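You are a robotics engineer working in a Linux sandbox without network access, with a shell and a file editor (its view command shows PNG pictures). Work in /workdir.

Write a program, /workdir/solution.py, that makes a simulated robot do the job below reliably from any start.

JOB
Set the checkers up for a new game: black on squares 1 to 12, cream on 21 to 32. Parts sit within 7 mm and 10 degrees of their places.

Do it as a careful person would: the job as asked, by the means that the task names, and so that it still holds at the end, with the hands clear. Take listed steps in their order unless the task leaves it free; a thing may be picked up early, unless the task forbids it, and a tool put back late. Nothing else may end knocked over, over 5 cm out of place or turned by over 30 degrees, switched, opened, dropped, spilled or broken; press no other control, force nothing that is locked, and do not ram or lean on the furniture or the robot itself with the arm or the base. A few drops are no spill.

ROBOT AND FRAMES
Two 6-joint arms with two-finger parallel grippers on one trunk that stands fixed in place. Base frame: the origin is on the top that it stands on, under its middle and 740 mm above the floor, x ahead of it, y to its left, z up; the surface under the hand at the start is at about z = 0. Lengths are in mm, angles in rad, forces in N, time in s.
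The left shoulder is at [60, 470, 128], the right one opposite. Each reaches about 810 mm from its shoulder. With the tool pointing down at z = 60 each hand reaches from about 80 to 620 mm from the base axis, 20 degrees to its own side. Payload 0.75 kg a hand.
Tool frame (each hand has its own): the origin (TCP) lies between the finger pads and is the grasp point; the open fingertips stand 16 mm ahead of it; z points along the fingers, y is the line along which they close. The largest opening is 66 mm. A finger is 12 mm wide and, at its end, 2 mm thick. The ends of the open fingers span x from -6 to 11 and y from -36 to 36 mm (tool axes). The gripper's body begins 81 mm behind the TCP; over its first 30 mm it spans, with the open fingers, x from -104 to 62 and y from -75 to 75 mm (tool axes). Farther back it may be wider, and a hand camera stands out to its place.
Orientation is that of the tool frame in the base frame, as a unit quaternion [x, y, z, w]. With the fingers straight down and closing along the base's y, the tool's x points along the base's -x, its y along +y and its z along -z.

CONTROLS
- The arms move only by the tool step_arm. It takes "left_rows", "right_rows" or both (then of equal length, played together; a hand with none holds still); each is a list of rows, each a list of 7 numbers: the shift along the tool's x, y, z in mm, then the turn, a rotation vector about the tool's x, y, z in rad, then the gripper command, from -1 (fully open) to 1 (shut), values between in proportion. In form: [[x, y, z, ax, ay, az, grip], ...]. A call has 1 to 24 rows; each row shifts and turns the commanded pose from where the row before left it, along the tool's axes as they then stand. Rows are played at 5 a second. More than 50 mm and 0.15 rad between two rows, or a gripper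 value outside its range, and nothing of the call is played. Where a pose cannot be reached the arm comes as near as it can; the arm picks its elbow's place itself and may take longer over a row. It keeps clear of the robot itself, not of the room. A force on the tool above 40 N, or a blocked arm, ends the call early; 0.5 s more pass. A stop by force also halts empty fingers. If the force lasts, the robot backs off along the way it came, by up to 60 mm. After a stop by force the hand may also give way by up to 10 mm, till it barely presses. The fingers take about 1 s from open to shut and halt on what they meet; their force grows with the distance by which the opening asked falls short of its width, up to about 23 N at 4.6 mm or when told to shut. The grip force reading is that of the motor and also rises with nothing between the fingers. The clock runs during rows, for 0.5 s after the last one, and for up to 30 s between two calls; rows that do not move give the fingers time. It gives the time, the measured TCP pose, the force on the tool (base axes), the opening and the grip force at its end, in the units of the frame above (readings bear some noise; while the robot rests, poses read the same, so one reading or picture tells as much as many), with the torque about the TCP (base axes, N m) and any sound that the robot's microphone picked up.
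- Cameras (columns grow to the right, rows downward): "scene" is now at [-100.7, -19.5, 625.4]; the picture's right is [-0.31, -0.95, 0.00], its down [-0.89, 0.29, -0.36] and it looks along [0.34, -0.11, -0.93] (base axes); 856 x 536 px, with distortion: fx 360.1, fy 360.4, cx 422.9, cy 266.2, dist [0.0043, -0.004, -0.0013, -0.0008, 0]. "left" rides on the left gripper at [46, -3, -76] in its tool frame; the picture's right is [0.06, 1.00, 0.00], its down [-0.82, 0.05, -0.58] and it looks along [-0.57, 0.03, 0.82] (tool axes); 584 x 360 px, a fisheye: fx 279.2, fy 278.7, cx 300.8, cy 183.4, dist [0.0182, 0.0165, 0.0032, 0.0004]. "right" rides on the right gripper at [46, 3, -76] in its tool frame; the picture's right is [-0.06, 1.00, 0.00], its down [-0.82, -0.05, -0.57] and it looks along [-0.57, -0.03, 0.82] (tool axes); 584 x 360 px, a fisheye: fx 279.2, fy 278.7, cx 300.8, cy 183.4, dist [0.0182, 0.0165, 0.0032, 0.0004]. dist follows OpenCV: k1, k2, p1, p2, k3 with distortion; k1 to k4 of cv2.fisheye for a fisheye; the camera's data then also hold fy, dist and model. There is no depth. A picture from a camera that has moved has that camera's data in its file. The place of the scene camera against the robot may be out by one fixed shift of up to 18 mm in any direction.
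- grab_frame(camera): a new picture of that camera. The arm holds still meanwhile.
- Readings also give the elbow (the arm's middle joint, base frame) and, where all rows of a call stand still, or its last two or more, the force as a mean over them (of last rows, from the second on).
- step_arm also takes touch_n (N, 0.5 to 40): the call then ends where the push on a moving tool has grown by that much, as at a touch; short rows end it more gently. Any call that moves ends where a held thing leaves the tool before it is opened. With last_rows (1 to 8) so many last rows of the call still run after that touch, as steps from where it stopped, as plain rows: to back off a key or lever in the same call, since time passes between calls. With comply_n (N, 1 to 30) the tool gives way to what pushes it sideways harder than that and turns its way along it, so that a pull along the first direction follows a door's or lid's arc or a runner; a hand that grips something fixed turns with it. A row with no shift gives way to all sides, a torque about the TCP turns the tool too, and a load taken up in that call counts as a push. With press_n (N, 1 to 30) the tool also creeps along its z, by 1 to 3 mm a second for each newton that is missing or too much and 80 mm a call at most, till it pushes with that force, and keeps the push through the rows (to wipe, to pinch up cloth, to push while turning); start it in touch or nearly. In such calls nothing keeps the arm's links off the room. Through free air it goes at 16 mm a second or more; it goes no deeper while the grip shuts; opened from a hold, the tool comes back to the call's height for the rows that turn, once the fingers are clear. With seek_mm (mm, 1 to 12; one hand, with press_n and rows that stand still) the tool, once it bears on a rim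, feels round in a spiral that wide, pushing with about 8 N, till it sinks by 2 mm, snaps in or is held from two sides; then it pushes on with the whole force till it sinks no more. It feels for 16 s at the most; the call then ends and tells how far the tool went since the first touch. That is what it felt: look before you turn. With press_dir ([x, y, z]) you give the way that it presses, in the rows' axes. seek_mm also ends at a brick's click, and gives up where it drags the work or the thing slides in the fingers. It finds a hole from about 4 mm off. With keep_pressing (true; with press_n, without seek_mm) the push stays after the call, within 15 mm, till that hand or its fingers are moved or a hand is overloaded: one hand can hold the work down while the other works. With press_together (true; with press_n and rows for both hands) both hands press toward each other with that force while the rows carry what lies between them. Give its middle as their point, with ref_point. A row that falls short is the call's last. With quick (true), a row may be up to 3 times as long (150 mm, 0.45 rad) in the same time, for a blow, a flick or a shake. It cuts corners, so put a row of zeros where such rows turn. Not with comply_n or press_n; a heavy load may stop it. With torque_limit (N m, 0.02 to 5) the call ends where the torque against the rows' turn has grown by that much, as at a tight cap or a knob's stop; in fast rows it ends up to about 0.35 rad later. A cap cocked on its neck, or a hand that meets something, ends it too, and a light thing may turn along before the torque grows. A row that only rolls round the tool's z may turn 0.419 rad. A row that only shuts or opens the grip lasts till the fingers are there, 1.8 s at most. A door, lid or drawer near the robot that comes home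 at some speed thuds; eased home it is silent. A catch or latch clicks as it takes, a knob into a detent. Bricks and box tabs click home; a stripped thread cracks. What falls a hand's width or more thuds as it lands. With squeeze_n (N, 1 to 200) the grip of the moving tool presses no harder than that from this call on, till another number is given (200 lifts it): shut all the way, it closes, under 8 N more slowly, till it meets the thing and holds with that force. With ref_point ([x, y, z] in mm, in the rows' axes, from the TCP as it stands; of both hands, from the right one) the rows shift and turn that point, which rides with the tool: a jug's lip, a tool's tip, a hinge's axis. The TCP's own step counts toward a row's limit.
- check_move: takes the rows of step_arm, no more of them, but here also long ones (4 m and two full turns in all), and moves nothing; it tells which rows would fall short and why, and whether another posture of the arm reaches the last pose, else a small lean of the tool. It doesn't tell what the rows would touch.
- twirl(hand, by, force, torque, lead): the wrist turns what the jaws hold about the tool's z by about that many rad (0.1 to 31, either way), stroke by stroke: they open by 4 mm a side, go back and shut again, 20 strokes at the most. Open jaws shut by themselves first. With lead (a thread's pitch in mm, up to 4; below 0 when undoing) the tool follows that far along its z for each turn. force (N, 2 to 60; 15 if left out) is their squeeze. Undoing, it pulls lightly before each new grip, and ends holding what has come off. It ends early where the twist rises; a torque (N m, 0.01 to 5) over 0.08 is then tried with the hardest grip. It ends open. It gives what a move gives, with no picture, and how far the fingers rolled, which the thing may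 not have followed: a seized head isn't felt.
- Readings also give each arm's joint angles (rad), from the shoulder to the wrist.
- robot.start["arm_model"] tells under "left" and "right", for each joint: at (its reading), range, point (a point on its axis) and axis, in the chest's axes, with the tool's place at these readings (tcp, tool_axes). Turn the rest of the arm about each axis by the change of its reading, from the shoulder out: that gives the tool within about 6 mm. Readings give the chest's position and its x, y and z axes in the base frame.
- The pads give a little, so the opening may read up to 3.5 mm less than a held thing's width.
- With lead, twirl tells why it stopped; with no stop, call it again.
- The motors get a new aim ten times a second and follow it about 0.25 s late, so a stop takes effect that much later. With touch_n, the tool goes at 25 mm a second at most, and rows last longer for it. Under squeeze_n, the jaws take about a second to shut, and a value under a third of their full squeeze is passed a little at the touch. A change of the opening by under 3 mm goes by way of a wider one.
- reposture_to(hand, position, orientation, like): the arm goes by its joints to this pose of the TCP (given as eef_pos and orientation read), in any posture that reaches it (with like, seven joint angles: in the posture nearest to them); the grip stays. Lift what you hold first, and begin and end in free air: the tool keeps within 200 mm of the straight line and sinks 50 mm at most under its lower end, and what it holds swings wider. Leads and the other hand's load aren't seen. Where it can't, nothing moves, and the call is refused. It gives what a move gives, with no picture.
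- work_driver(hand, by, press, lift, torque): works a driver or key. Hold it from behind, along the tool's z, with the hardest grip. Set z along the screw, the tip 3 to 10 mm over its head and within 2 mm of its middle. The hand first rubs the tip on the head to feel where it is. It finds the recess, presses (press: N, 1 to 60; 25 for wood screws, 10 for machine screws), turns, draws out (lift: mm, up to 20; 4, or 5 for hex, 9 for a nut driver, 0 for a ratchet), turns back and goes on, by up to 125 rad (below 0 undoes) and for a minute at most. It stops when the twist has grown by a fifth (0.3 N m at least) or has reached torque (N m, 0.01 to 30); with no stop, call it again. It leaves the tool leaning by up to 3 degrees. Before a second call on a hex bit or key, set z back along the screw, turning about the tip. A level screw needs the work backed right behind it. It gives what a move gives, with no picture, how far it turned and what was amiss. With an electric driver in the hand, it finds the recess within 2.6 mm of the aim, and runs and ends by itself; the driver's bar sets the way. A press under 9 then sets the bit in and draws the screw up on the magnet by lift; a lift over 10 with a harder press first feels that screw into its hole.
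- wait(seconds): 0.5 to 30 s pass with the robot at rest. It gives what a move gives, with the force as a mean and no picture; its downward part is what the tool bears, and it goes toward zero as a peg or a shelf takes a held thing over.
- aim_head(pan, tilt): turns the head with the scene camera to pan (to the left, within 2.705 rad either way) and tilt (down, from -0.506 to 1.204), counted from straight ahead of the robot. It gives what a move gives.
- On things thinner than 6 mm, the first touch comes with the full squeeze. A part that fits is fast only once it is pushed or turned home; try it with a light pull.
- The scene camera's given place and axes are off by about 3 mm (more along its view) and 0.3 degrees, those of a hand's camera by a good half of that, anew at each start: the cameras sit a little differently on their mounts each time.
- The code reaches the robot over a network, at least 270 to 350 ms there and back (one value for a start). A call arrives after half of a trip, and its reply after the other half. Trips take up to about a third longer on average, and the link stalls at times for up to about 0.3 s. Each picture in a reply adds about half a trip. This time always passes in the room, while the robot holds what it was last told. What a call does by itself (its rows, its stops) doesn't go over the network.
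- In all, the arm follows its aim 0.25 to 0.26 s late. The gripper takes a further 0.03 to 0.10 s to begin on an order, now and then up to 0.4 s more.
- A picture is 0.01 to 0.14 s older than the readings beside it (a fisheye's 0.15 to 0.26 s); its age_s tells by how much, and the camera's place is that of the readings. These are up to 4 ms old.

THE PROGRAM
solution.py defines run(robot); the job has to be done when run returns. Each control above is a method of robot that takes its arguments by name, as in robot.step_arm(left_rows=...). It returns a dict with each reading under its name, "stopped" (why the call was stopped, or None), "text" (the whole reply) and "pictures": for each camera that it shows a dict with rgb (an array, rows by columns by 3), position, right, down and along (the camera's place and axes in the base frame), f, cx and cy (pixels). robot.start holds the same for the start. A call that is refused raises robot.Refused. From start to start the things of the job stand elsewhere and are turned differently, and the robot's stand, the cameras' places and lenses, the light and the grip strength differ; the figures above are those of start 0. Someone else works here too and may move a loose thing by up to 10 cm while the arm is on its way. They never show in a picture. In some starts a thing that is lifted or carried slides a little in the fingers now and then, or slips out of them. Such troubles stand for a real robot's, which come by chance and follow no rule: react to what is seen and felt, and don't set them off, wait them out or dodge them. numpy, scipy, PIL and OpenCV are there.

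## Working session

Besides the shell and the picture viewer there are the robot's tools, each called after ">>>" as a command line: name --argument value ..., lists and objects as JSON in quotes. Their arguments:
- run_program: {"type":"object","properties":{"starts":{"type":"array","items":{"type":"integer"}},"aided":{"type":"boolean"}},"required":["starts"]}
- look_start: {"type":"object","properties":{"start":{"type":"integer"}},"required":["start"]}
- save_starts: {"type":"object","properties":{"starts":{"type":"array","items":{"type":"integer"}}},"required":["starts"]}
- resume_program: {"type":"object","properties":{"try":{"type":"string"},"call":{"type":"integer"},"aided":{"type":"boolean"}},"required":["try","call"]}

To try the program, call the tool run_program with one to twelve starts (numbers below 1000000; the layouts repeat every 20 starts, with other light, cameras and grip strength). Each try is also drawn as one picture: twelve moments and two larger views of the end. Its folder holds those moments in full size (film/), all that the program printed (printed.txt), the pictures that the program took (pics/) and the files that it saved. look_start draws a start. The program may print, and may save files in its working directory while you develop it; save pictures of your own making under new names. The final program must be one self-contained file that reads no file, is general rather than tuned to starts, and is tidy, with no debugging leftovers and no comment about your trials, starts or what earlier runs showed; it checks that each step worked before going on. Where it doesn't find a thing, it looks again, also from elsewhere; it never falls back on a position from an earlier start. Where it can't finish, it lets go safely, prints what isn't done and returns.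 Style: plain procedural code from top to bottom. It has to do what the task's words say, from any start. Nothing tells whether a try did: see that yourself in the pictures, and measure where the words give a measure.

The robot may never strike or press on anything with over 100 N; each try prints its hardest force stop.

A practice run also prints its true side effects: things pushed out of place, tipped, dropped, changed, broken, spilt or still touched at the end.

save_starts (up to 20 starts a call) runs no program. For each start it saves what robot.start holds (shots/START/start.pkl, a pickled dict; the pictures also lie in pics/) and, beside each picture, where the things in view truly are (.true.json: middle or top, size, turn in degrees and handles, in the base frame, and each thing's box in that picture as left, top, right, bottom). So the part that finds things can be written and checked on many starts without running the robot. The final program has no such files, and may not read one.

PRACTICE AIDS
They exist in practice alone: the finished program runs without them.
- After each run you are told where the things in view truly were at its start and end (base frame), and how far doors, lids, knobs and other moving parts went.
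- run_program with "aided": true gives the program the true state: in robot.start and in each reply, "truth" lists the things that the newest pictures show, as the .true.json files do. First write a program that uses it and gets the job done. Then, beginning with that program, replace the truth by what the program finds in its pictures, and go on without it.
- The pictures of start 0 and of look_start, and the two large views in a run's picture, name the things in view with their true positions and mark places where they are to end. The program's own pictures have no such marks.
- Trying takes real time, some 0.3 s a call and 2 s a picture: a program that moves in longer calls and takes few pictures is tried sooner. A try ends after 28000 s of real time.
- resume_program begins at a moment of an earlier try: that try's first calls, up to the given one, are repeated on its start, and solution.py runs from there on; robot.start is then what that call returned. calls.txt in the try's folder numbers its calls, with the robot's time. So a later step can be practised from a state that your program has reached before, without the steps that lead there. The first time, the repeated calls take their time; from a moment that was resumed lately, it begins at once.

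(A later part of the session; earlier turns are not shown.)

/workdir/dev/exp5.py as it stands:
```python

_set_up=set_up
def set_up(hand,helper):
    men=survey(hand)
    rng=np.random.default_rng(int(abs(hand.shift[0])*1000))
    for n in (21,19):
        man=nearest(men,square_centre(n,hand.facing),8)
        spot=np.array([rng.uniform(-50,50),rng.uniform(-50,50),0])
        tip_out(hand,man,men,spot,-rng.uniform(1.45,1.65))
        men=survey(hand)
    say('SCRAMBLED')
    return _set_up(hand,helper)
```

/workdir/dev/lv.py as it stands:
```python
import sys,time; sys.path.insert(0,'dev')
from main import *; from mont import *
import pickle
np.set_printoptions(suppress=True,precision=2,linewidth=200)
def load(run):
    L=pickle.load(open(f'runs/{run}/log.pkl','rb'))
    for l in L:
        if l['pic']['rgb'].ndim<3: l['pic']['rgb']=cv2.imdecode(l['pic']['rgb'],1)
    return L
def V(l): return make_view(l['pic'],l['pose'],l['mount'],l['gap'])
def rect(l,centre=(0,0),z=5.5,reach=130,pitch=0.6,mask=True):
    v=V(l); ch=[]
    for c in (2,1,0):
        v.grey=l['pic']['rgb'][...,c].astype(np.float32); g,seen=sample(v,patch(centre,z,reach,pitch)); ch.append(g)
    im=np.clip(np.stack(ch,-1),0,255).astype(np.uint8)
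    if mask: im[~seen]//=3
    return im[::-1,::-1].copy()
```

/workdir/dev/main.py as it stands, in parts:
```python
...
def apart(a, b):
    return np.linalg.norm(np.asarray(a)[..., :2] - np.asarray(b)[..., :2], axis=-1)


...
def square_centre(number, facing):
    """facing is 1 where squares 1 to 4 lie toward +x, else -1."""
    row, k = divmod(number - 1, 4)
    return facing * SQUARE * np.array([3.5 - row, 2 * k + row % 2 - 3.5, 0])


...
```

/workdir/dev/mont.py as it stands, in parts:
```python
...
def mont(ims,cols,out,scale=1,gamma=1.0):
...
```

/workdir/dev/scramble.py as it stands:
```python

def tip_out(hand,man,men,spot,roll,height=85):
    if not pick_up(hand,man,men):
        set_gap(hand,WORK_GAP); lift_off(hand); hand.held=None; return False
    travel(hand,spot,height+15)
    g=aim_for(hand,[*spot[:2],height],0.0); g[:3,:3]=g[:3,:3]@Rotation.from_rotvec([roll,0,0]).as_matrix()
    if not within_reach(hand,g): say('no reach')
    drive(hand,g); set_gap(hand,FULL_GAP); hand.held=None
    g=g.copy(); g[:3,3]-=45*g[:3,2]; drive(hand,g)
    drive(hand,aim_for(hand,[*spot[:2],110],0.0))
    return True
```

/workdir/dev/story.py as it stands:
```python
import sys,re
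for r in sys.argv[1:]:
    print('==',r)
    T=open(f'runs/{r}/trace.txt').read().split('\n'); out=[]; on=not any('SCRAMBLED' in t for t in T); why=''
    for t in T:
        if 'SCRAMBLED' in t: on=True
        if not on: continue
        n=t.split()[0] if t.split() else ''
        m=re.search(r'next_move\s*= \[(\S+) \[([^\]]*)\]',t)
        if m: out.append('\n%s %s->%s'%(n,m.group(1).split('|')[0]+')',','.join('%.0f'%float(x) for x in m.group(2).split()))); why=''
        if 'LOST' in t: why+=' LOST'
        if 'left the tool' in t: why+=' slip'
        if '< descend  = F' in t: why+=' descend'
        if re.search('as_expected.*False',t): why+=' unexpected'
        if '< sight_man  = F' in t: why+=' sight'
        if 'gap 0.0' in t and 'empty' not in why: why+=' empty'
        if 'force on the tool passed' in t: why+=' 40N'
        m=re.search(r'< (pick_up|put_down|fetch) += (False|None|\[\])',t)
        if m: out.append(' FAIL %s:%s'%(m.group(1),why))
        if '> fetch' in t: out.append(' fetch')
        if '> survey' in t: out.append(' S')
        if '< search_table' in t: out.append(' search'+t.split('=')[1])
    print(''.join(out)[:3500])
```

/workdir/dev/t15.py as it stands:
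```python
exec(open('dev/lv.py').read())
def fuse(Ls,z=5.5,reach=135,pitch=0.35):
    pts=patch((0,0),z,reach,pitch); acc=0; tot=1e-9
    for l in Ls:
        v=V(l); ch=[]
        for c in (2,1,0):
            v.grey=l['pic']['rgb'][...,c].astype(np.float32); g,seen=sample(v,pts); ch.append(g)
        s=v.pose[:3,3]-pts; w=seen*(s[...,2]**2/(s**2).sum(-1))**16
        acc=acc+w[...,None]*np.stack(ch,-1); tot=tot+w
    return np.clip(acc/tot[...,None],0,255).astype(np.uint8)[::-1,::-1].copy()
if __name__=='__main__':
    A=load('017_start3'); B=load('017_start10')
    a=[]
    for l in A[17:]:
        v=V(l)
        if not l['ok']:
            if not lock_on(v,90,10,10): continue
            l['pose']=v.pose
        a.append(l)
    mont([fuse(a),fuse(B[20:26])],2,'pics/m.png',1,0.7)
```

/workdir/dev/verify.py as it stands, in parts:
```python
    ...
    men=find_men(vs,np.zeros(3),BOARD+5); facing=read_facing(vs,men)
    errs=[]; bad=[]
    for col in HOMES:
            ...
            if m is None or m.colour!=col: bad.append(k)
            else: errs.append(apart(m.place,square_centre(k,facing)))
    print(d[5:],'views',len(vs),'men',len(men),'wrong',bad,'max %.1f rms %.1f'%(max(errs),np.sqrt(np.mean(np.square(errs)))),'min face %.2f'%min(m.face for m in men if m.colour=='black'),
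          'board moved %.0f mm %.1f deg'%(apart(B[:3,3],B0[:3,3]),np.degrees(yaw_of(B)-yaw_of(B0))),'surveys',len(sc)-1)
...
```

>>> run_program --starts '[210,211,212,213,214,215,216,217,218,219]'

```text
start 210: the program ran to its end; ended at 481 s after 377 calls; force stops 0; side effects: none; picture: runs/041_start210/film.png
truly, at the start (base frame, mm): checker middle [351.0, -262.0, 21.0], turned 4.0 degrees; checker middle [351.0, -206.0, 21.0], turned -68.0 degrees; checker middle [351.0, -151.0, 21.0], turned -33.0 degrees; checker middle [351.0, -95.0, 21.0], turned -170.0 degrees; checker middle [323.0, -179.0, 21.0], turned -28.0 degrees; checker middle [323.0, -123.0, 21.0], turned 18.0 degrees; checker middle [324.0, -68.0, 21.0], turned 91.0 degrees; checker middle [156.0, -234.0, 21.0], turned 104.0 degrees; checker middle [157.0, -179.0, 21.0], turned -132.0 degrees; checker middle [158.0, -123.0, 21.0], turned -86.0 degrees; checker middle [158.0, -68.0, 21.0], turned -5.0 degrees; checker middle [184.0, -262.0, 21.0], turned -61.0 degrees; checker middle [184.0, -151.0, 21.0], turned -107.0 degrees; checker middle [212.0, -179.0, 21.0], turned -17.0 degrees; checker middle [214.0, -68.0, 21.0], turned -79.0 degrees; checker middle [270.0, -234.0, 21.0], turned -128.0 degrees
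truly, at the end (base frame, mm): checker middle [352.0, -259.0, 21.0], turned 5.0 degrees; checker middle [351.0, -204.0, 21.0], turned -67.0 degrees; checker middle [351.0, -148.0, 21.0], turned -32.0 degrees; checker middle [350.0, -93.0, 21.0], turned -169.0 degrees; checker middle [323.0, -176.0, 21.0], turned -27.0 degrees; checker middle [322.0, -121.0, 21.0], turned 19.0 degrees; checker middle [322.0, -66.0, 21.0], turned 92.0 degrees; checker middle [157.0, -234.0, 21.0], turned 105.0 degrees; checker middle [157.0, -178.0, 21.0], turned -131.0 degrees; checker middle [157.0, -123.0, 21.0], turned -85.0 degrees; checker middle [156.0, -68.0, 21.0], turned -5.0 degrees; checker middle [185.0, -261.0, 21.0], turned -61.0 degrees; checker middle [183.0, -150.0, 21.0], turned -106.0 degrees; checker middle [212.0, -178.0, 21.0], turned -16.0 degrees; checker middle [212.0, -67.0, 21.0], turned -78.0 degrees; checker middle [296.0, -262.0, 21.0], turned -36.0 degrees
The checkers are set up.
calls 377 surveys 3 picks 9 fails 0 cpu 42

start 211: the program ran to its end; ended at 515 s after 414 calls; force stops 0; side effects: none; picture: runs/041_start211/film.png
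truly, at the start (base frame, mm): checker middle [351.0, -262.0, 21.0], turned 4.0 degrees; checker middle [351.0, -206.0, 21.0], turned -68.0 degrees; checker middle [351.0, -151.0, 21.0], turned -33.0 degrees; checker middle [351.0, -95.0, 21.0], turned -170.0 degrees; checker middle [323.0, -179.0, 21.0], turned -28.0 degrees; checker middle [323.0, -123.0, 21.0], turned 18.0 degrees; checker middle [324.0, -68.0, 21.0], turned 91.0 degrees; checker middle [156.0, -234.0, 21.0], turned 104.0 degrees; checker middle [157.0, -179.0, 21.0], turned -132.0 degrees; checker middle [158.0, -123.0, 21.0], turned -86.0 degrees; checker middle [158.0, -68.0, 21.0], turned -5.0 degrees; checker middle [184.0, -262.0, 21.0], turned -61.0 degrees; checker middle [184.0, -151.0, 21.0], turned -107.0 degrees; checker middle [212.0, -179.0, 21.0], turned -17.0 degrees; checker middle [214.0, -68.0, 21.0], turned -79.0 degrees; checker middle [270.0, -234.0, 21.0], turned -128.0 degrees
truly, at the end (base frame, mm): checker middle [349.0, -262.0, 21.0], turned 5.0 degrees; checker middle [348.0, -207.0, 21.0], turned -67.0 degrees; checker middle [348.0, -151.0, 21.0], turned -32.0 degrees; checker middle [346.0, -96.0, 21.0], turned -169.0 degrees; checker middle [320.0, -179.0, 21.0], turned -27.0 degrees; checker middle [319.0, -124.0, 21.0], turned 19.0 degrees; checker middle [319.0, -69.0, 21.0], turned 92.0 degrees; checker middle [154.0, -237.0, 21.0], turned 105.0 degrees; checker middle [154.0, -182.0, 21.0], turned -131.0 degrees; checker middle [154.0, -127.0, 21.0], turned -85.0 degrees; checker middle [153.0, -71.0, 21.0], turned -4.0 degrees; checker middle [182.0, -265.0, 21.0], turned -60.0 degrees; checker middle [180.0, -154.0, 21.0], turned -106.0 degrees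; checker middle [209.0, -181.0, 21.0], turned -16.0 degrees; checker middle [209.0, -70.0, 21.0], turned -78.0 degrees; checker middle [294.0, -265.0, 21.0], turned -37.0 degrees
The checkers are set up.
calls 414 surveys 4 picks 10 fails 1 cpu 48

start 212: the program ran to its end; ended at 507 s after 407 calls; force stops 0; side effects: none; picture: runs/041_start212/film.png
truly, at the start (base frame, mm): checker middle [351.0, -312.0, 21.0], turned 4.0 degrees; checker middle [351.0, -256.0, 21.0], turned -68.0 degrees; checker middle [352.0, -201.0, 21.0], turned -33.0 degrees; checker middle [351.0, -145.0, 21.0], turned -170.0 degrees; checker middle [323.0, -228.0, 21.0], turned -28.0 degrees; checker middle [323.0, -173.0, 21.0], turned 18.0 degrees; checker middle [324.0, -118.0, 21.0], turned 91.0 degrees; checker middle [156.0, -284.0, 21.0], turned 104.0 degrees; checker middle [157.0, -228.0, 21.0], turned -132.0 degrees; checker middle [158.0, -173.0, 21.0], turned -86.0 degrees; checker middle [158.0, -118.0, 21.0], turned -5.0 degrees; checker middle [184.0, -312.0, 21.0], turned -61.0 degrees; checker middle [184.0, -201.0, 21.0], turned -107.0 degrees; checker middle [212.0, -228.0, 21.0], turned -17.0 degrees; checker middle [214.0, -118.0, 21.0], turned -79.0 degrees; checker middle [270.0, -284.0, 21.0], turned -128.0 degrees
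truly, at the end (base frame, mm): checker middle [345.0, -321.0, 21.0], turned 3.0 degrees; checker middle [346.0, -265.0, 21.0], turned -69.0 degrees; checker middle [348.0, -210.0, 21.0], turned -34.0 degrees; checker middle [349.0, -155.0, 21.0], turned -171.0 degrees; checker middle [319.0, -237.0, 21.0], turned -29.0 degrees; checker middle [320.0, -182.0, 21.0], turned 17.0 degrees; checker middle [322.0, -126.0, 21.0], turned 90.0 degrees; checker middle [151.0, -289.0, 21.0], turned 103.0 degrees; checker middle [153.0, -234.0, 21.0], turned -133.0 degrees; checker middle [155.0, -178.0, 21.0], turned -87.0 degrees; checker middle [156.0, -123.0, 21.0], turned -6.0 degrees; checker middle [178.0, -317.0, 21.0], turned -62.0 degrees; checker middle [180.0, -207.0, 21.0], turned -108.0 degrees; checker middle [208.0, -235.0, 21.0], turned -18.0 degrees; checker middle [212.0, -124.0, 21.0], turned -80.0 degrees; checker middle [290.0, -321.0, 21.0], turned -38.0 degrees
The checkers are set up.
calls 407 surveys 3 picks 10 fails 0 cpu 43

start 213: the program ran to its end; ended at 497 s after 375 calls; force stops 0; side effects: none; picture: runs/041_start213/film.png
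truly, at the start (base frame, mm): checker middle [351.0, -262.0, 21.0], turned 4.0 degrees; checker middle [351.0, -206.0, 21.0], turned -68.0 degrees; checker middle [352.0, -151.0, 21.0], turned -33.0 degrees; checker middle [351.0, -95.0, 21.0], turned -170.0 degrees; checker middle [323.0, -178.0, 21.0], turned -28.0 degrees; checker middle [323.0, -123.0, 21.0], turned 18.0 degrees; checker middle [324.0, -68.0, 21.0], turned 91.0 degrees; checker middle [156.0, -234.0, 21.0], turned 104.0 degrees; checker middle [157.0, -178.0, 21.0], turned -132.0 degrees; checker middle [158.0, -123.0, 21.0], turned -86.0 degrees; checker middle [158.0, -68.0, 21.0], turned -5.0 degrees; checker middle [184.0, -262.0, 21.0], turned -61.0 degrees; checker middle [184.0, -151.0, 21.0], turned -107.0 degrees; checker middle [212.0, -178.0, 21.0], turned -17.0 degrees; checker middle [214.0, -68.0, 21.0], turned -79.0 degrees; checker middle [270.0, -234.0, 21.0], turned -128.0 degrees
truly, at the end (base frame, mm): checker middle [349.0, -258.0, 21.0], turned 4.0 degrees; checker middle [349.0, -202.0, 21.0], turned -68.0 degrees; checker middle [350.0, -147.0, 21.0], turned -33.0 degrees; checker middle [350.0, -91.0, 21.0], turned -170.0 degrees; checker middle [322.0, -174.0, 21.0], turned -28.0 degrees; checker middle [322.0, -119.0, 21.0], turned 18.0 degrees; checker middle [323.0, -64.0, 21.0], turned 91.0 degrees; checker middle [154.0, -229.0, 21.0], turned 103.0 degrees; checker middle [156.0, -173.0, 21.0], turned -132.0 degrees; checker middle [156.0, -118.0, 21.0], turned -86.0 degrees; checker middle [157.0, -63.0, 21.0], turned -6.0 degrees; checker middle [181.0, -257.0, 21.0], turned -62.0 degrees; checker middle [182.0, -146.0, 21.0], turned -107.0 degrees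; checker middle [211.0, -174.0, 21.0], turned -17.0 degrees; checker middle [213.0, -63.0, 21.0], turned -79.0 degrees; checker middle [291.0, -259.0, 21.0], turned -37.0 degrees
The checkers are set up.
calls 375 surveys 3 picks 9 fails 0 cpu 41

start 214: the program ran to its end; ended at 474 s after 379 calls; force stops 0; side effects: none; picture: runs/041_start214/film.png
truly, at the start (base frame, mm): checker middle [351.0, -262.0, 21.0], turned 4.0 degrees; checker middle [351.0, -206.0, 21.0], turned -68.0 degrees; checker middle [351.0, -151.0, 21.0], turned -33.0 degrees; checker middle [351.0, -95.0, 21.0], turned -170.0 degrees; checker middle [323.0, -179.0, 21.0], turned -28.0 degrees; checker middle [323.0, -123.0, 21.0], turned 18.0 degrees; checker middle [324.0, -68.0, 21.0], turned 91.0 degrees; checker middle [156.0, -234.0, 21.0], turned 104.0 degrees; checker middle [157.0, -179.0, 21.0], turned -132.0 degrees; checker middle [158.0, -123.0, 21.0], turned -86.0 degrees; checker middle [158.0, -68.0, 21.0], turned -5.0 degrees; checker middle [184.0, -262.0, 21.0], turned -61.0 degrees; checker middle [184.0, -151.0, 21.0], turned -107.0 degrees; checker middle [212.0, -179.0, 21.0], turned -17.0 degrees; checker middle [214.0, -68.0, 21.0], turned -79.0 degrees; checker middle [270.0, -234.0, 21.0], turned -128.0 degrees
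truly, at the end (base frame, mm): checker middle [348.0, -274.0, 21.0], turned 6.0 degrees; checker middle [346.0, -219.0, 21.0], turned -66.0 degrees; checker middle [346.0, -164.0, 21.0], turned -31.0 degrees; checker middle [344.0, -108.0, 21.0], turned -169.0 degrees; checker middle [318.0, -192.0, 21.0], turned -26.0 degrees; checker middle [317.0, -137.0, 21.0], turned 19.0 degrees; checker middle [316.0, -81.0, 21.0], turned 93.0 degrees; checker middle [153.0, -252.0, 21.0], turned 105.0 degrees; checker middle [152.0, -196.0, 21.0], turned -130.0 degrees; checker middle [151.0, -141.0, 21.0], turned -84.0 degrees; checker middle [150.0, -86.0, 21.0], turned -4.0 degrees; checker middle [181.0, -279.0, 21.0], turned -60.0 degrees; checker middle [178.0, -168.0, 21.0], turned -105.0 degrees; checker middle [207.0, -195.0, 21.0], turned -15.0 degrees; checker middle [206.0, -84.0, 21.0], turned -78.0 degrees; checker middle [292.0, -276.0, 21.0], turned -37.0 degrees
The checkers are set up.
calls 379 surveys 3 picks 9 fails 0 cpu 42

start 215: the program ran to its end; ended at 482 s after 381 calls; force stops 0; side effects: none; picture: runs/041_start215/film.png
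truly, at the start (base frame, mm): checker middle [351.0, -262.0, 21.0], turned 4.0 degrees; checker middle [351.0, -206.0, 21.0], turned -68.0 degrees; checker middle [351.0, -151.0, 21.0], turned -33.0 degrees; checker middle [351.0, -95.0, 21.0], turned -170.0 degrees; checker middle [323.0, -179.0, 21.0], turned -28.0 degrees; checker middle [323.0, -123.0, 21.0], turned 18.0 degrees; checker middle [324.0, -68.0, 21.0], turned 91.0 degrees; checker middle [156.0, -234.0, 21.0], turned 104.0 degrees; checker middle [157.0, -179.0, 21.0], turned -132.0 degrees; checker middle [158.0, -123.0, 21.0], turned -86.0 degrees; checker middle [158.0, -68.0, 21.0], turned -5.0 degrees; checker middle [184.0, -262.0, 21.0], turned -61.0 degrees; checker middle [184.0, -151.0, 21.0], turned -107.0 degrees; checker middle [212.0, -179.0, 21.0], turned -17.0 degrees; checker middle [214.0, -68.0, 21.0], turned -79.0 degrees; checker middle [270.0, -234.0, 21.0], turned -128.0 degrees
truly, at the end (base frame, mm): checker middle [346.0, -266.0, 21.0], turned 4.0 degrees; checker middle [346.0, -211.0, 21.0], turned -68.0 degrees; checker middle [347.0, -155.0, 21.0], turned -33.0 degrees; checker middle [347.0, -100.0, 21.0], turned -170.0 degrees; checker middle [319.0, -183.0, 21.0], turned -28.0 degrees; checker middle [319.0, -127.0, 21.0], turned 17.0 degrees; checker middle [320.0, -72.0, 21.0], turned 91.0 degrees; checker middle [151.0, -237.0, 21.0], turned 103.0 degrees; checker middle [153.0, -182.0, 21.0], turned -132.0 degrees; checker middle [154.0, -126.0, 21.0], turned -86.0 degrees; checker middle [154.0, -71.0, 21.0], turned -6.0 degrees; checker middle [178.0, -265.0, 21.0], turned -62.0 degrees; checker middle [179.0, -154.0, 21.0], turned -107.0 degrees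; checker middle [208.0, -182.0, 21.0], turned -17.0 degrees; checker middle [210.0, -71.0, 21.0], turned -79.0 degrees; checker middle [290.0, -267.0, 21.0], turned -37.0 degrees
The checkers are set up.
calls 381 surveys 3 picks 9 fails 0 cpu 41

start 216: the program ran to its end; ended at 500 s after 394 calls; force stops 0; side effects: none; picture: runs/041_start216/film.png
truly, at the start (base frame, mm): checker middle [451.0, -262.0, 21.0], turned 4.0 degrees; checker middle [451.0, -206.0, 21.0], turned -68.0 degrees; checker middle [452.0, -151.0, 21.0], turned -33.0 degrees; checker middle [451.0, -95.0, 21.0], turned -170.0 degrees; checker middle [423.0, -178.0, 21.0], turned -28.0 degrees; checker middle [423.0, -123.0, 21.0], turned 18.0 degrees; checker middle [424.0, -68.0, 21.0], turned 91.0 degrees; checker middle [256.0, -234.0, 21.0], turned 104.0 degrees; checker middle [257.0, -178.0, 21.0], turned -132.0 degrees; checker middle [258.0, -123.0, 21.0], turned -86.0 degrees; checker middle [258.0, -68.0, 21.0], turned -5.0 degrees; checker middle [284.0, -262.0, 21.0], turned -61.0 degrees; checker middle [284.0, -151.0, 21.0], turned -107.0 degrees; checker middle [312.0, -178.0, 21.0], turned -17.0 degrees; checker middle [314.0, -68.0, 21.0], turned -79.0 degrees; checker middle [370.0, -234.0, 21.0], turned -128.0 degrees
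truly, at the end (base frame, mm): checker middle [453.0, -248.0, 21.0], turned 5.0 degrees; checker middle [452.0, -193.0, 21.0], turned -67.0 degrees; checker middle [452.0, -137.0, 21.0], turned -32.0 degrees; checker middle [450.0, -82.0, 21.0], turned -169.0 degrees; checker middle [424.0, -166.0, 21.0], turned -26.0 degrees; checker middle [423.0, -110.0, 21.0], turned 19.0 degrees; checker middle [422.0, -55.0, 21.0], turned 92.0 degrees; checker middle [258.0, -224.0, 21.0], turned 105.0 degrees; checker middle [258.0, -169.0, 21.0], turned -131.0 degrees; checker middle [258.0, -113.0, 21.0], turned -84.0 degrees; checker middle [256.0, -58.0, 21.0], turned -4.0 degrees; checker middle [286.0, -251.0, 21.0], turned -60.0 degrees; checker middle [284.0, -141.0, 21.0], turned -106.0 degrees; checker middle [313.0, -168.0, 21.0], turned -16.0 degrees; checker middle [313.0, -57.0, 21.0], turned -78.0 degrees; checker middle [398.0, -251.0, 21.0], turned -36.0 degrees
The checkers are set up.
calls 394 surveys 3 picks 9 fails 0 cpu 42

start 217: the program ran to its end; ended at 479 s after 373 calls; force stops 0; side effects: none; picture: runs/041_start217/film.png
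truly, at the start (base frame, mm): checker middle [351.0, -262.0, 21.0], turned 4.0 degrees; checker middle [351.0, -206.0, 21.0], turned -68.0 degrees; checker middle [351.0, -151.0, 21.0], turned -33.0 degrees; checker middle [351.0, -95.0, 21.0], turned -170.0 degrees; checker middle [323.0, -179.0, 21.0], turned -28.0 degrees; checker middle [323.0, -123.0, 21.0], turned 18.0 degrees; checker middle [324.0, -68.0, 21.0], turned 91.0 degrees; checker middle [156.0, -234.0, 21.0], turned 104.0 degrees; checker middle [157.0, -179.0, 21.0], turned -132.0 degrees; checker middle [158.0, -123.0, 21.0], turned -86.0 degrees; checker middle [158.0, -68.0, 21.0], turned -5.0 degrees; checker middle [184.0, -262.0, 21.0], turned -61.0 degrees; checker middle [184.0, -151.0, 21.0], turned -107.0 degrees; checker middle [212.0, -179.0, 21.0], turned -17.0 degrees; checker middle [214.0, -68.0, 21.0], turned -79.0 degrees; checker middle [270.0, -234.0, 21.0], turned -128.0 degrees
truly, at the end (base frame, mm): checker middle [354.0, -255.0, 21.0], turned 6.0 degrees; checker middle [352.0, -200.0, 21.0], turned -66.0 degrees; checker middle [351.0, -144.0, 21.0], turned -31.0 degrees; checker middle [349.0, -89.0, 21.0], turned -168.0 degrees; checker middle [324.0, -173.0, 21.0], turned -26.0 degrees; checker middle [322.0, -117.0, 21.0], turned 20.0 degrees; checker middle [321.0, -62.0, 21.0], turned 93.0 degrees; checker middle [158.0, -233.0, 21.0], turned 105.0 degrees; checker middle [158.0, -178.0, 21.0], turned -130.0 degrees; checker middle [157.0, -122.0, 21.0], turned -84.0 degrees; checker middle [155.0, -67.0, 21.0], turned -4.0 degrees; checker middle [186.0, -260.0, 21.0], turned -60.0 degrees; checker middle [183.0, -149.0, 21.0], turned -105.0 degrees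; checker middle [213.0, -176.0, 21.0], turned -15.0 degrees; checker middle [211.0, -65.0, 21.0], turned -77.0 degrees; checker middle [299.0, -257.0, 21.0], turned -35.0 degrees
The checkers are set up.
calls 373 surveys 3 picks 9 fails 0 cpu 41

start 218: the program ran to its end; ended at 498 s after 377 calls; force stops 0; side effects: none; picture: runs/041_start218/film.png
truly, at the start (base frame, mm): checker middle [351.0, -262.0, 21.0], turned 4.0 degrees; checker middle [351.0, -206.0, 21.0], turned -68.0 degrees; checker middle [352.0, -151.0, 21.0], turned -33.0 degrees; checker middle [351.0, -95.0, 21.0], turned -170.0 degrees; checker middle [323.0, -178.0, 21.0], turned -28.0 degrees; checker middle [323.0, -123.0, 21.0], turned 18.0 degrees; checker middle [324.0, -68.0, 21.0], turned 91.0 degrees; checker middle [156.0, -234.0, 21.0], turned 104.0 degrees; checker middle [157.0, -178.0, 21.0], turned -132.0 degrees; checker middle [158.0, -123.0, 21.0], turned -86.0 degrees; checker middle [158.0, -68.0, 21.0], turned -5.0 degrees; checker middle [184.0, -262.0, 21.0], turned -61.0 degrees; checker middle [184.0, -151.0, 21.0], turned -107.0 degrees; checker middle [212.0, -178.0, 21.0], turned -17.0 degrees; checker middle [214.0, -68.0, 21.0], turned -79.0 degrees; checker middle [270.0, -234.0, 21.0], turned -128.0 degrees
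truly, at the end (base frame, mm): checker middle [344.0, -255.0, 21.0], turned 4.0 degrees; checker middle [344.0, -200.0, 21.0], turned -68.0 degrees; checker middle [345.0, -144.0, 21.0], turned -33.0 degrees; checker middle [345.0, -89.0, 21.0], turned -170.0 degrees; checker middle [317.0, -172.0, 21.0], turned -28.0 degrees; checker middle [317.0, -117.0, 21.0], turned 18.0 degrees; checker middle [317.0, -61.0, 21.0], turned 91.0 degrees; checker middle [150.0, -228.0, 21.0], turned 104.0 degrees; checker middle [151.0, -172.0, 21.0], turned -132.0 degrees; checker middle [151.0, -117.0, 21.0], turned -86.0 degrees; checker middle [151.0, -61.0, 21.0], turned -5.0 degrees; checker middle [177.0, -255.0, 21.0], turned -61.0 degrees; checker middle [177.0, -145.0, 21.0], turned -107.0 degrees; checker middle [206.0, -172.0, 21.0], turned -17.0 degrees; checker middle [207.0, -61.0, 21.0], turned -79.0 degrees; checker middle [289.0, -257.0, 21.0], turned -38.0 degrees
The checkers are set up.
calls 377 surveys 3 picks 9 fails 0 cpu 44

start 219: the program ran to its end; ended at 483 s after 376 calls; force stops 0; side effects: none; picture: runs/041_start219/film.png
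truly, at the start (base frame, mm): checker middle [351.0, -262.0, 21.0], turned 4.0 degrees; checker middle [351.0, -206.0, 21.0], turned -68.0 degrees; checker middle [351.0, -151.0, 21.0], turned -33.0 degrees; checker middle [351.0, -95.0, 21.0], turned -170.0 degrees; checker middle [323.0, -179.0, 21.0], turned -28.0 degrees; checker middle [323.0, -123.0, 21.0], turned 18.0 degrees; checker middle [324.0, -68.0, 21.0], turned 91.0 degrees; checker middle [156.0, -234.0, 21.0], turned 104.0 degrees; checker middle [157.0, -179.0, 21.0], turned -132.0 degrees; checker middle [158.0, -123.0, 21.0], turned -86.0 degrees; checker middle [158.0, -68.0, 21.0], turned -5.0 degrees; checker middle [184.0, -262.0, 21.0], turned -61.0 degrees; checker middle [184.0, -151.0, 21.0], turned -107.0 degrees; checker middle [212.0, -179.0, 21.0], turned -17.0 degrees; checker middle [214.0, -68.0, 21.0], turned -79.0 degrees; checker middle [270.0, -234.0, 21.0], turned -128.0 degrees
truly, at the end (base frame, mm): checker middle [349.0, -270.0, 21.0], turned 3.0 degrees; checker middle [351.0, -215.0, 21.0], turned -69.0 degrees; checker middle [353.0, -159.0, 21.0], turned -34.0 degrees; checker middle [354.0, -104.0, 21.0], turned -172.0 degrees; checker middle [324.0, -186.0, 21.0], turned -29.0 degrees; checker middle [326.0, -131.0, 21.0], turned 16.0 degrees; checker middle [328.0, -75.0, 21.0], turned 90.0 degrees; checker middle [155.0, -236.0, 21.0], turned 102.0 degrees; checker middle [158.0, -181.0, 21.0], turned -133.0 degrees; checker middle [160.0, -126.0, 21.0], turned -87.0 degrees; checker middle [162.0, -70.0, 21.0], turned -7.0 degrees; checker middle [182.0, -265.0, 21.0], turned -63.0 degrees; checker middle [185.0, -154.0, 21.0], turned -109.0 degrees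; checker middle [213.0, -183.0, 21.0], turned -18.0 degrees; checker middle [218.0, -72.0, 21.0], turned -81.0 degrees; checker middle [293.0, -269.0, 21.0], turned -35.0 degrees
The checkers are set up.
calls 376 surveys 3 picks 9 fails 0 cpu 40
```

```bash
cd /workdir; python dev/sum.py 041 | cut -c1-200 | grep -v "^==" ; sed -i 's/\[1:7\]/[1:9]/' dev/verify.py; python - <<'E'
s=open('/workdir/dev/verify.py').read()
s=s.replace("errs=[]; bad=[]","errs=[]; bad=[]; e2=[]")
s=s.replace("else: errs.append(apart(m.place,square_centre(k,facing)))","else: errs.append(apart(m.place,square_centre(k,facing))); e2.append(apart(m.place,square_centre(k,facing)+facing*np.array([0,2.8,0])))")
s=s.replace("'max %.1f rms %.1f'%(max(errs),np.sqrt(np.mean(np.square(errs))))","'max from print %.1f, from lattice %.1f'%(max(errs),max(e2))")
open('/workdir/dev/verify.py','w').write(s)
E
python dev/verify.py 041; python dev/verify.py 037 | cut -c1-90
```

```text
   kicks 2.5:5 2.1:4 1.0:1 2.3:1 2.4:3 2.4:2 1.3:1 2.0:2 -18.3:1 | err 1.4 0.6 1.4 1.9 0.5 1.8 0.6 0.9 1.4
   316   < sight_man  = False
   316 < pick_up  = False
   kicks 1.9:1 0.4:0 2.1:6 2.1:5 2.6:5 2.5:5 2.9:5 1.7:2 -17.4:0 | err 1.0 1.1 0.9 0.6 1.1 1.2 0.6 1.2 0.4
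   kicks 2.9:1 1.9:1 1.7:1 2.9:1 2.2:1 1.6:4 2.2:0 2.0:3 2.5:2 -16.9:0 | err 6.3 1.8 0.9 0.4 0.9 0.9 0.3 0.4 2.0 1.3
   kicks 2.8:4 1.5:2 1.1:3 2.8:3 2.4:3 1.9:2 2.0:5 1.7:2 -18.7:1 | err 0.9 0.6 1.7 0.7 0.7 0.5 0.9 1.1 0.6
   kicks 2.6:1 3.0:12 1.9:2 2.6:3 2.5:3 1.5:4 1.2:3 2.7:2 -17.6:1 | err 2.3 1.1 1.1 1.3 0.9 1.5 0.8 0.9 0.9
   kicks 2.0:12 2.7:17 2.1:1 1.9:4 2.6:1 1.7:1 0.6:2 1.7:4 -16.3:2 | err 0.9 0.6 0.6 0.5 1.2 0.6 0.3 0.6 1.8
   kicks 1.6:8 1.9:3 1.4:1 2.7:5 2.7:3 2.6:3 2.0:1 2.1:4 -14.5:1 | err 0.4 0.6 1.3 1.3 2.1 0.3 0.4 0.7 2.6
   kicks 2.6:2 2.8:5 2.5:2 2.6:5 2.1:6 2.6:9 1.4:6 2.5:6 -16.7:1 | err 0.8 0.4 1.0 1.1 2.0 2.4 0.4 0.6 0.2
   kicks 2.0:7 2.5:5 2.3:2 2.4:6 2.1:1 2.4:16 2.9:2 1.8:2 -16.3:1 | err 1.1 0.5 0.9 0.8 0.3 1.8 0.6 1.0 0.9
   kicks 0.9:2 1.8:1 2.6:3 2.1:3 1.4:4 1.2:2 1.3:3 2.1:4 -16.4:1 | err 0.4 0.6 1.0 0.2 0.4 1.3 1.0 2.0 1.8
041_start210 views 8 men 24 wrong [] max from print 3.4, from lattice 3.8 min face 0.26 board moved 1 mm 0.7 deg surveys 3
041_start211 views 8 men 24 wrong [] max from print 3.5, from lattice 2.2 min face 0.28 board moved 4 mm 0.9 deg surveys 4
041_start212 views 8 men 24 wrong [] max from print 3.4, from lattice 3.0 min face 0.18 board moved 8 mm -1.2 deg surveys 3
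041_start213 views 8 men 24 wrong [] max from print 3.5, from lattice 2.3 min face 0.23 board moved 5 mm -0.3 deg surveys 3
041_start214 views 8 men 24 wrong [] max from print 3.4, from lattice 3.1 min face 0.25 board moved 16 mm 1.5 deg surveys 3
041_start215 views 8 men 24 wrong [] max from print 3.5, from lattice 2.5 min face 0.24 board moved 6 mm -0.4 deg surveys 3
041_start216 views 8 men 24 wrong [] max from print 3.3, from lattice 3.3 min face 0.17 board moved 11 mm 1.1 deg surveys 3
041_start217 views 8 men 24 wrong [] max from print 3.6, from lattice 2.9 min face 0.22 board moved 4 mm 1.7 deg surveys 3
041_start218 views 8 men 24 wrong [] max from print 3.2, from lattice 2.7 min face 0.28 board moved 9 mm 0.0 deg surveys 3
041_start219 views 8 men 24 wrong [] max from print 3.6, from lattice 4.1 min face 0.30 board moved 6 mm -1.7 deg surveys 3
037_start200 views 6 men 24 wrong [] max from print 3.2, from lattice 4.0 min face 0.25 bo
037_start201 views 6 men 24 wrong [] max from print 3.4, from lattice 3.3 min face 0.26 bo
037_start202 views 6 men 24 wrong [] max from print 3.6, from lattice 3.5 min face 0.22 bo
037_start203 views 7 men 24 wrong [] max from print 3.5, from lattice 3.7 min face 0.27 bo
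037_start204 views 7 men 24 wrong [] max from print 3.5, from lattice 4.0 min face 0.23 bo
037_start205 views 6 men 24 wrong [] max from print 3.3, from lattice 3.6 min face 0.22 bo
037_start206 views 6 men 24 wrong [] max from print 3.7, from lattice 4.3 min face 0.25 bo
037_start207 views 7 men 24 wrong [] max from print 3.5, from lattice 4.2 min face 0.25 bo
037_start208 views 7 men 24 wrong [] max from print 3.4, from lattice 4.4 min face 0.25 bo
037_start209 views 6 men 24 wrong [] max from print 3.4, from lattice 3.7 min face 0.19 bo
```

```bash
cd /workdir; cat dev/main.py dev/debug.py dev/scramble.py dev/exp5.py > solution.py; python -c "import ast;ast.parse(open('solution.py').read())"
```

```text
(no output)
```

>>> run_program --starts '[56,11,67,44,60,9]'

```text
start 56: the program ran to its end; ended at 1131 s after 840 calls; force stops 0; side effects: none; picture: runs/042_start56/film.png
truly, at the start (base frame, mm): checker middle [451.0, -262.0, 21.0], turned 4.0 degrees; checker middle [451.0, -206.0, 21.0], turned -68.0 degrees; checker middle [451.0, -151.0, 21.0], turned -33.0 degrees; checker middle [451.0, -96.0, 21.0], turned -170.0 degrees; checker middle [423.0, -179.0, 21.0], turned -28.0 degrees; checker middle [423.0, -123.0, 21.0], turned 18.0 degrees; checker middle [424.0, -68.0, 21.0], turned 91.0 degrees; checker middle [256.0, -234.0, 21.0], turned 104.0 degrees; checker middle [257.0, -179.0, 21.0], turned -132.0 degrees; checker middle [258.0, -123.0, 21.0], turned -86.0 degrees; checker middle [258.0, -68.0, 21.0], turned -5.0 degrees; checker middle [284.0, -262.0, 21.0], turned -61.0 degrees; checker middle [284.0, -151.0, 21.0], turned -107.0 degrees; checker middle [312.0, -179.0, 21.0], turned -17.0 degrees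; checker middle [314.0, -68.0, 21.0], turned -79.0 degrees; checker middle [370.0, -234.0, 21.0], turned -128.0 degrees
truly, at the end (base frame, mm): checker middle [476.0, -237.0, 21.0], turned 10.0 degrees; checker middle [471.0, -182.0, 21.0], turned -62.0 degrees; checker middle [466.0, -127.0, 21.0], turned -27.0 degrees; checker middle [460.0, -72.0, 21.0], turned -165.0 degrees; checker middle [441.0, -157.0, 21.0], turned -22.0 degrees; checker middle [435.0, -102.0, 21.0], turned 23.0 degrees; checker middle [430.0, -47.0, 21.0], turned 97.0 degrees; checker middle [280.0, -228.0, 21.0], turned 109.0 degrees; checker middle [276.0, -173.0, 21.0], turned -126.0 degrees; checker middle [271.0, -118.0, 21.0], turned -80.0 degrees; checker middle [265.0, -63.0, 21.0], turned 0.0 degrees; checker middle [310.0, -253.0, 21.0], turned -56.0 degrees; checker middle [299.0, -143.0, 21.0], turned -101.0 degrees; checker middle [330.0, -168.0, 21.0], turned -11.0 degrees; checker middle [321.0, -57.0, 21.0], turned -74.0 degrees; checker middle [421.0, -246.0, 21.0], turned -33.0 degrees
The checkers are set up.
calls 840 surveys 12 picks 15 fails 3 cpu 114

start 11: the program ran to its end; ended at 1069 s after 868 calls; force stops 0; side effects: none; picture: runs/042_start11/film.png
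truly, at the start (base frame, mm): checker middle [351.0, -262.0, 21.0], turned 4.0 degrees; checker middle [351.0, -206.0, 21.0], turned -68.0 degrees; checker middle [352.0, -151.0, 21.0], turned -33.0 degrees; checker middle [351.0, -95.0, 21.0], turned -170.0 degrees; checker middle [323.0, -178.0, 21.0], turned -28.0 degrees; checker middle [323.0, -123.0, 21.0], turned 18.0 degrees; checker middle [324.0, -68.0, 21.0], turned 91.0 degrees; checker middle [156.0, -234.0, 21.0], turned 104.0 degrees; checker middle [157.0, -178.0, 21.0], turned -132.0 degrees; checker middle [158.0, -123.0, 21.0], turned -86.0 degrees; checker middle [158.0, -68.0, 21.0], turned -5.0 degrees; checker middle [184.0, -262.0, 21.0], turned -61.0 degrees; checker middle [184.0, -151.0, 21.0], turned -107.0 degrees; checker middle [212.0, -178.0, 21.0], turned -17.0 degrees; checker middle [214.0, -68.0, 21.0], turned -79.0 degrees; checker middle [270.0, -234.0, 21.0], turned -128.0 degrees
truly, at the end (base frame, mm): checker middle [353.0, -268.0, 21.0], turned 4.0 degrees; checker middle [354.0, -213.0, 21.0], turned -68.0 degrees; checker middle [355.0, -157.0, 21.0], turned -33.0 degrees; checker middle [355.0, -102.0, 21.0], turned -171.0 degrees; checker middle [327.0, -185.0, 21.0], turned -28.0 degrees; checker middle [327.0, -129.0, 21.0], turned 17.0 degrees; checker middle [328.0, -74.0, 21.0], turned 91.0 degrees; checker middle [159.0, -239.0, 21.0], turned 103.0 degrees; checker middle [161.0, -183.0, 21.0], turned -132.0 degrees; checker middle [162.0, -127.0, 21.0], turned -86.0 degrees; checker middle [162.0, -72.0, 21.0], turned -6.0 degrees; checker middle [186.0, -266.0, 21.0], turned -62.0 degrees; checker middle [187.0, -155.0, 21.0], turned -107.0 degrees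; checker middle [216.0, -183.0, 21.0], turned -17.0 degrees; checker middle [218.0, -73.0, 21.0], turned -80.0 degrees; checker middle [299.0, -270.0, 21.0], turned -38.0 degrees
Not done: square 10 lacks its black man.
calls 868 surveys 14 picks 15 fails 4 cpu 146

start 67: the program ran to its end; ended at 1099 s after 840 calls; force stops 0; side effects: none; picture: runs/042_start67/film.png
truly, at the start (base frame, mm): checker middle [351.0, -312.0, 21.0], turned 4.0 degrees; checker middle [351.0, -256.0, 21.0], turned -68.0 degrees; checker middle [351.0, -201.0, 21.0], turned -33.0 degrees; checker middle [351.0, -145.0, 21.0], turned -170.0 degrees; checker middle [323.0, -229.0, 21.0], turned -28.0 degrees; checker middle [323.0, -173.0, 21.0], turned 18.0 degrees; checker middle [324.0, -118.0, 21.0], turned 91.0 degrees; checker middle [156.0, -284.0, 21.0], turned 104.0 degrees; checker middle [157.0, -229.0, 21.0], turned -132.0 degrees; checker middle [158.0, -173.0, 21.0], turned -86.0 degrees; checker middle [158.0, -118.0, 21.0], turned -5.0 degrees; checker middle [184.0, -312.0, 21.0], turned -61.0 degrees; checker middle [184.0, -201.0, 21.0], turned -107.0 degrees; checker middle [212.0, -229.0, 21.0], turned -17.0 degrees; checker middle [214.0, -118.0, 21.0], turned -79.0 degrees; checker middle [270.0, -284.0, 21.0], turned -128.0 degrees
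truly, at the end (base frame, mm): checker middle [351.0, -308.0, 21.0], turned 9.0 degrees; checker middle [346.0, -252.0, 21.0], turned -63.0 degrees; checker middle [342.0, -197.0, 21.0], turned -28.0 degrees; checker middle [336.0, -142.0, 21.0], turned -165.0 degrees; checker middle [316.0, -227.0, 21.0], turned -23.0 degrees; checker middle [311.0, -172.0, 21.0], turned 23.0 degrees; checker middle [307.0, -117.0, 21.0], turned 96.0 degrees; checker middle [154.0, -297.0, 21.0], turned 109.0 degrees; checker middle [151.0, -242.0, 21.0], turned -127.0 degrees; checker middle [146.0, -187.0, 21.0], turned -81.0 degrees; checker middle [141.0, -131.0, 21.0], turned 0.0 degrees; checker middle [184.0, -335.0, 21.0], turned -51.0 degrees; checker middle [174.0, -212.0, 21.0], turned -102.0 degrees; checker middle [205.0, -237.0, 21.0], turned -12.0 degrees; checker middle [197.0, -127.0, 21.0], turned -74.0 degrees; checker middle [296.0, -314.0, 21.0], turned -33.0 degrees
Not done: square 25 lacks its cream man; a man is astray on the board.
calls 840 surveys 11 picks 19 fails 6 cpu 118

start 44: the program ran to its end; ended at 682 s after 507 calls; force stops 0; side effects: none; picture: runs/042_start44/film.png
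truly, at the start (base frame, mm): checker middle [351.0, -262.0, 21.0], turned 4.0 degrees; checker middle [351.0, -206.0, 21.0], turned -68.0 degrees; checker middle [351.0, -151.0, 21.0], turned -33.0 degrees; checker middle [351.0, -95.0, 21.0], turned -170.0 degrees; checker middle [323.0, -179.0, 21.0], turned -28.0 degrees; checker middle [323.0, -123.0, 21.0], turned 18.0 degrees; checker middle [324.0, -68.0, 21.0], turned 91.0 degrees; checker middle [156.0, -234.0, 21.0], turned 104.0 degrees; checker middle [157.0, -179.0, 21.0], turned -132.0 degrees; checker middle [158.0, -123.0, 21.0], turned -86.0 degrees; checker middle [158.0, -68.0, 21.0], turned -5.0 degrees; checker middle [184.0, -262.0, 21.0], turned -61.0 degrees; checker middle [184.0, -151.0, 21.0], turned -107.0 degrees; checker middle [212.0, -179.0, 21.0], turned -17.0 degrees; checker middle [214.0, -68.0, 21.0], turned -79.0 degrees; checker middle [270.0, -234.0, 21.0], turned -128.0 degrees
truly, at the end (base frame, mm): checker middle [342.0, -261.0, 21.0], turned 2.0 degrees; checker middle [344.0, -205.0, 21.0], turned -70.0 degrees; checker middle [347.0, -150.0, 21.0], turned -35.0 degrees; checker middle [348.0, -95.0, 21.0], turned -172.0 degrees; checker middle [317.0, -177.0, 21.0], turned -30.0 degrees; checker middle [319.0, -121.0, 21.0], turned 16.0 degrees; checker middle [322.0, -66.0, 21.0], turned 89.0 degrees; checker middle [149.0, -226.0, 21.0], turned 102.0 degrees; checker middle [152.0, -171.0, 21.0], turned -134.0 degrees; checker middle [154.0, -116.0, 21.0], turned -88.0 degrees; checker middle [156.0, -60.0, 21.0], turned -7.0 degrees; checker middle [175.0, -255.0, 21.0], turned -63.0 degrees; checker middle [179.0, -144.0, 21.0], turned -109.0 degrees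; checker middle [207.0, -173.0, 21.0], turned -19.0 degrees; checker middle [212.0, -62.0, 21.0], turned -81.0 degrees; checker middle [317.0, -234.0, 21.0], turned -130.0 degrees
The checkers are set up.
calls 507 surveys 6 picks 11 fails 0 cpu 63

start 60: the program ran to its end; ended at 1108 s after 836 calls; force stops 0; side effects: none; picture: runs/042_start60/film.png
truly, at the start (base frame, mm): checker middle [351.0, -262.0, 21.0], turned 4.0 degrees; checker middle [351.0, -206.0, 21.0], turned -68.0 degrees; checker middle [352.0, -151.0, 21.0], turned -33.0 degrees; checker middle [351.0, -95.0, 21.0], turned -170.0 degrees; checker middle [323.0, -178.0, 21.0], turned -28.0 degrees; checker middle [323.0, -123.0, 21.0], turned 18.0 degrees; checker middle [324.0, -68.0, 21.0], turned 91.0 degrees; checker middle [156.0, -234.0, 21.0], turned 104.0 degrees; checker middle [157.0, -178.0, 21.0], turned -132.0 degrees; checker middle [158.0, -123.0, 21.0], turned -86.0 degrees; checker middle [158.0, -68.0, 21.0], turned -5.0 degrees; checker middle [184.0, -262.0, 21.0], turned -61.0 degrees; checker middle [184.0, -151.0, 21.0], turned -107.0 degrees; checker middle [212.0, -178.0, 21.0], turned -17.0 degrees; checker middle [214.0, -68.0, 21.0], turned -79.0 degrees; checker middle [270.0, -234.0, 21.0], turned -128.0 degrees
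truly, at the end (base frame, mm): checker middle [353.0, -270.0, 21.0], turned 5.0 degrees; checker middle [352.0, -214.0, 21.0], turned -67.0 degrees; checker middle [352.0, -159.0, 21.0], turned -32.0 degrees; checker middle [351.0, -104.0, 21.0], turned -169.0 degrees; checker middle [324.0, -187.0, 21.0], turned -27.0 degrees; checker middle [325.0, -130.0, 21.0], turned 19.0 degrees; checker middle [323.0, -76.0, 21.0], turned 92.0 degrees; checker middle [158.0, -245.0, 21.0], turned 105.0 degrees; checker middle [159.0, -189.0, 21.0], turned -131.0 degrees; checker middle [158.0, -134.0, 21.0], turned -85.0 degrees; checker middle [157.0, -79.0, 21.0], turned -5.0 degrees; checker middle [186.0, -272.0, 21.0], turned -60.0 degrees; checker middle [184.0, -161.0, 21.0], turned -106.0 degrees; checker middle [213.0, -189.0, 21.0], turned -16.0 degrees; checker middle [213.0, -78.0, 21.0], turned -78.0 degrees; checker middle [297.0, -272.0, 21.0], turned -37.0 degrees
The checkers are set up.
calls 836 surveys 12 picks 16 fails 4 cpu 123

start 9: the program ran to its end; ended at 812 s after 639 calls; force stops 0; side effects: none; picture: runs/042_start9/film.png
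truly, at the start (base frame, mm): checker middle [351.0, -262.0, 21.0], turned 4.0 degrees; checker middle [351.0, -206.0, 21.0], turned -68.0 degrees; checker middle [351.0, -151.0, 21.0], turned -33.0 degrees; checker middle [351.0, -95.0, 21.0], turned -170.0 degrees; checker middle [323.0, -179.0, 21.0], turned -28.0 degrees; checker middle [323.0, -123.0, 21.0], turned 18.0 degrees; checker middle [324.0, -68.0, 21.0], turned 91.0 degrees; checker middle [156.0, -234.0, 21.0], turned 104.0 degrees; checker middle [157.0, -179.0, 21.0], turned -132.0 degrees; checker middle [158.0, -123.0, 21.0], turned -86.0 degrees; checker middle [158.0, -68.0, 21.0], turned -5.0 degrees; checker middle [184.0, -262.0, 21.0], turned -61.0 degrees; checker middle [184.0, -151.0, 21.0], turned -107.0 degrees; checker middle [212.0, -179.0, 21.0], turned -17.0 degrees; checker middle [214.0, -68.0, 21.0], turned -79.0 degrees; checker middle [270.0, -234.0, 21.0], turned -128.0 degrees
truly, at the end (base frame, mm): checker middle [351.0, -261.0, 21.0], turned 4.0 degrees; checker middle [351.0, -206.0, 21.0], turned -68.0 degrees; checker middle [352.0, -150.0, 21.0], turned -33.0 degrees; checker middle [352.0, -95.0, 21.0], turned -170.0 degrees; checker middle [324.0, -178.0, 21.0], turned -28.0 degrees; checker middle [324.0, -123.0, 21.0], turned 18.0 degrees; checker middle [324.0, -67.0, 21.0], turned 91.0 degrees; checker middle [156.0, -233.0, 21.0], turned 104.0 degrees; checker middle [158.0, -178.0, 21.0], turned -132.0 degrees; checker middle [158.0, -122.0, 21.0], turned -86.0 degrees; checker middle [158.0, -67.0, 21.0], turned -6.0 degrees; checker middle [184.0, -261.0, 21.0], turned -61.0 degrees; checker middle [184.0, -150.0, 21.0], turned -107.0 degrees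; checker middle [213.0, -178.0, 21.0], turned -17.0 degrees; checker middle [214.0, -67.0, 21.0], turned -79.0 degrees; checker middle [295.0, -261.0, 21.0], turned -37.0 degrees
The checkers are set up.
calls 639 surveys 8 picks 13 fails 0 cpu 82
```

```bash
cd /workdir; python dev/story.py 042_start11 042_start67 | sed -E 's/\[([cbX]\([^)]*,0\|[^)]*\) ){8,}/[... /' | cut -c1-260; cat > /tmp/a.py <<'E'
exec(open('dev/t15.py').read().split("if __name__")[0])
ims=[]
for r in ('042_start11','042_start67'):
    L=load(r); T=open(f'runs/{r}/trace.txt').read().split('\n')
    import re
    k=[i for i,t in enumerate(T) if '> survey' in t][-1]
    n=[int(re.search(r'look #(\d+)',t).group(1)) for t in T[k:] if 'look #' in t][:9]
    ims.append(fuse([L[i] for i in n],reach=200,pitch=0.6))
mont(ims,2,'pics/m.png',1,0.7)
E
python /tmp/a.py
```

```text
== 042_start11
 S
163 X(-106.1,-43.3,0)->-100,170,-18
163 X(-106.1,-43.3,0)->-100,170,-18
193 b(12.9,41.1,0)->42,15,0
225 b(16.0,-66.4,0)->42,-96,0
256 c(-11.3,72.4,0)->-42,43,0
287 b(13.0,-13.7,0)->69,-68,0
318 c(42.8,-38.6,0)->-42,-68,0
348 c(32.0,66.7,0)->-69,71,0
379 b(15.4,99.9,0)->42,71,0
411 c(90.7,-196.5,-18)->-69,-40,0 S
441 c(91.2,-189.3,-18)->-69,-40,0
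441 c(91.2,-189.3,-18)->-69,-40,0
474 b(67.0,225.7,-18)->42,-40,0 S
504 b(67.1,226.3,-18)->42,-40,0
504 b(67.1,226.3,-18)->42,-40,0 fetch FAIL fetch: S
540 b(67.0,226.2,-18)->42,-40,0
540 b(67.0,226.2,-18)->42,-40,0 fetch FAIL fetch: S
576 b(-106.5,172.9,-18)->42,-40,0
576 b(-106.5,172.9,-18)->42,-40,0 FAIL pick_up: S
621 b(67.1,226.4,-18)->42,-40,0
621 b(67.1,226.4,-18)->42,-40,0 fetch FAIL fetch: S
659 b(-106.3,173.2,-18)->42,-40,0
659 b(-106.3,173.2,-18)->42,-40,0 FAIL pick_up: S
705 b(67.0,226.2,-18)->42,-40,0
705 b(67.0,226.2,-18)->42,-40,0 fetch FAIL fetch: S
743 b(-106.3,173.3,-18)->42,-40,0
743 b(-106.3,173.3,-18)->42,-40,0 FAIL pick_up: S
790 b(-106.3,173.5,-18)->42,-40,0
790 b(-106.3,173.5,-18)->42,-40,0 FAIL pick_up: S search [... b(-106.4,172.5,-18|0.65,0.07) b(66.9,226.8,-18|0.64,0.28) c(-236.2,76.7,-18|0.68,0.53)]
== 042_start67
 S
162 X(-111.3,-36.5,0)->-50,-170,-18
162 X(-111.3,-36.5,0)->-50,-170,-18 FAIL pick_up: S
207 X(-104.4,-38.1,0)->-50,-170,-18
207 X(-104.4,-38.1,0)->-50,-170,-18 FAIL pick_up: empty S
253 X(-80.7,-33.6,0)->-50,-170,-18
253 X(-80.7,-33.6,0)->-50,-170,-18
283 c(-73.7,-105.9,0)->-69,-96,0 FAIL pick_up: S
330 b(12.9,41.1,0)->42,15,0
330 b(12.9,41.1,0)->42,15,0
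360 b(16.0,-66.6,0)->42,-96,0
389 b(15.4,99.7,0)->42,71,0
422 c(-11.4,72.1,0)->-41,43,0
452 b(12.9,-13.8,0)->70,-68,0
483 c(42.8,-38.7,0)->-41,-68,0
514 b(-22.9,-28.5,0)->42,-40,0
544 b(41.6,-46.0,0)->42,-40,0
574 c(-71.0,-105.9,0)->-69,-96,0 FAIL pick_up: empty S
621 c(-71.0,-105.9,0)->-69,-96,0
621 c(-71.0,-105.9,0)->-69,-96,0 FAIL pick_up: empty S
665 c(27.6,-187.4,-18)->-69,-40,0
665 c(27.6,-187.4,-18)->-69,-40,0
698 c(122.4,164.1,-18)->-69,71,0 S
728 c(122.1,164.2,-18)->-69,71,0
728 c(122.1,164.2,-18)->-69,71,0
762 c(-71.0,-106.0,0)->-69,-96,0 FAIL pick_up: empty S search [... b(-47.6,-180.4,-18|0.79,0.25) c(-65.9,-132.6,-18|0.57,0.23) b(-0.3,293.0,-18|0.48,0.11)]
```

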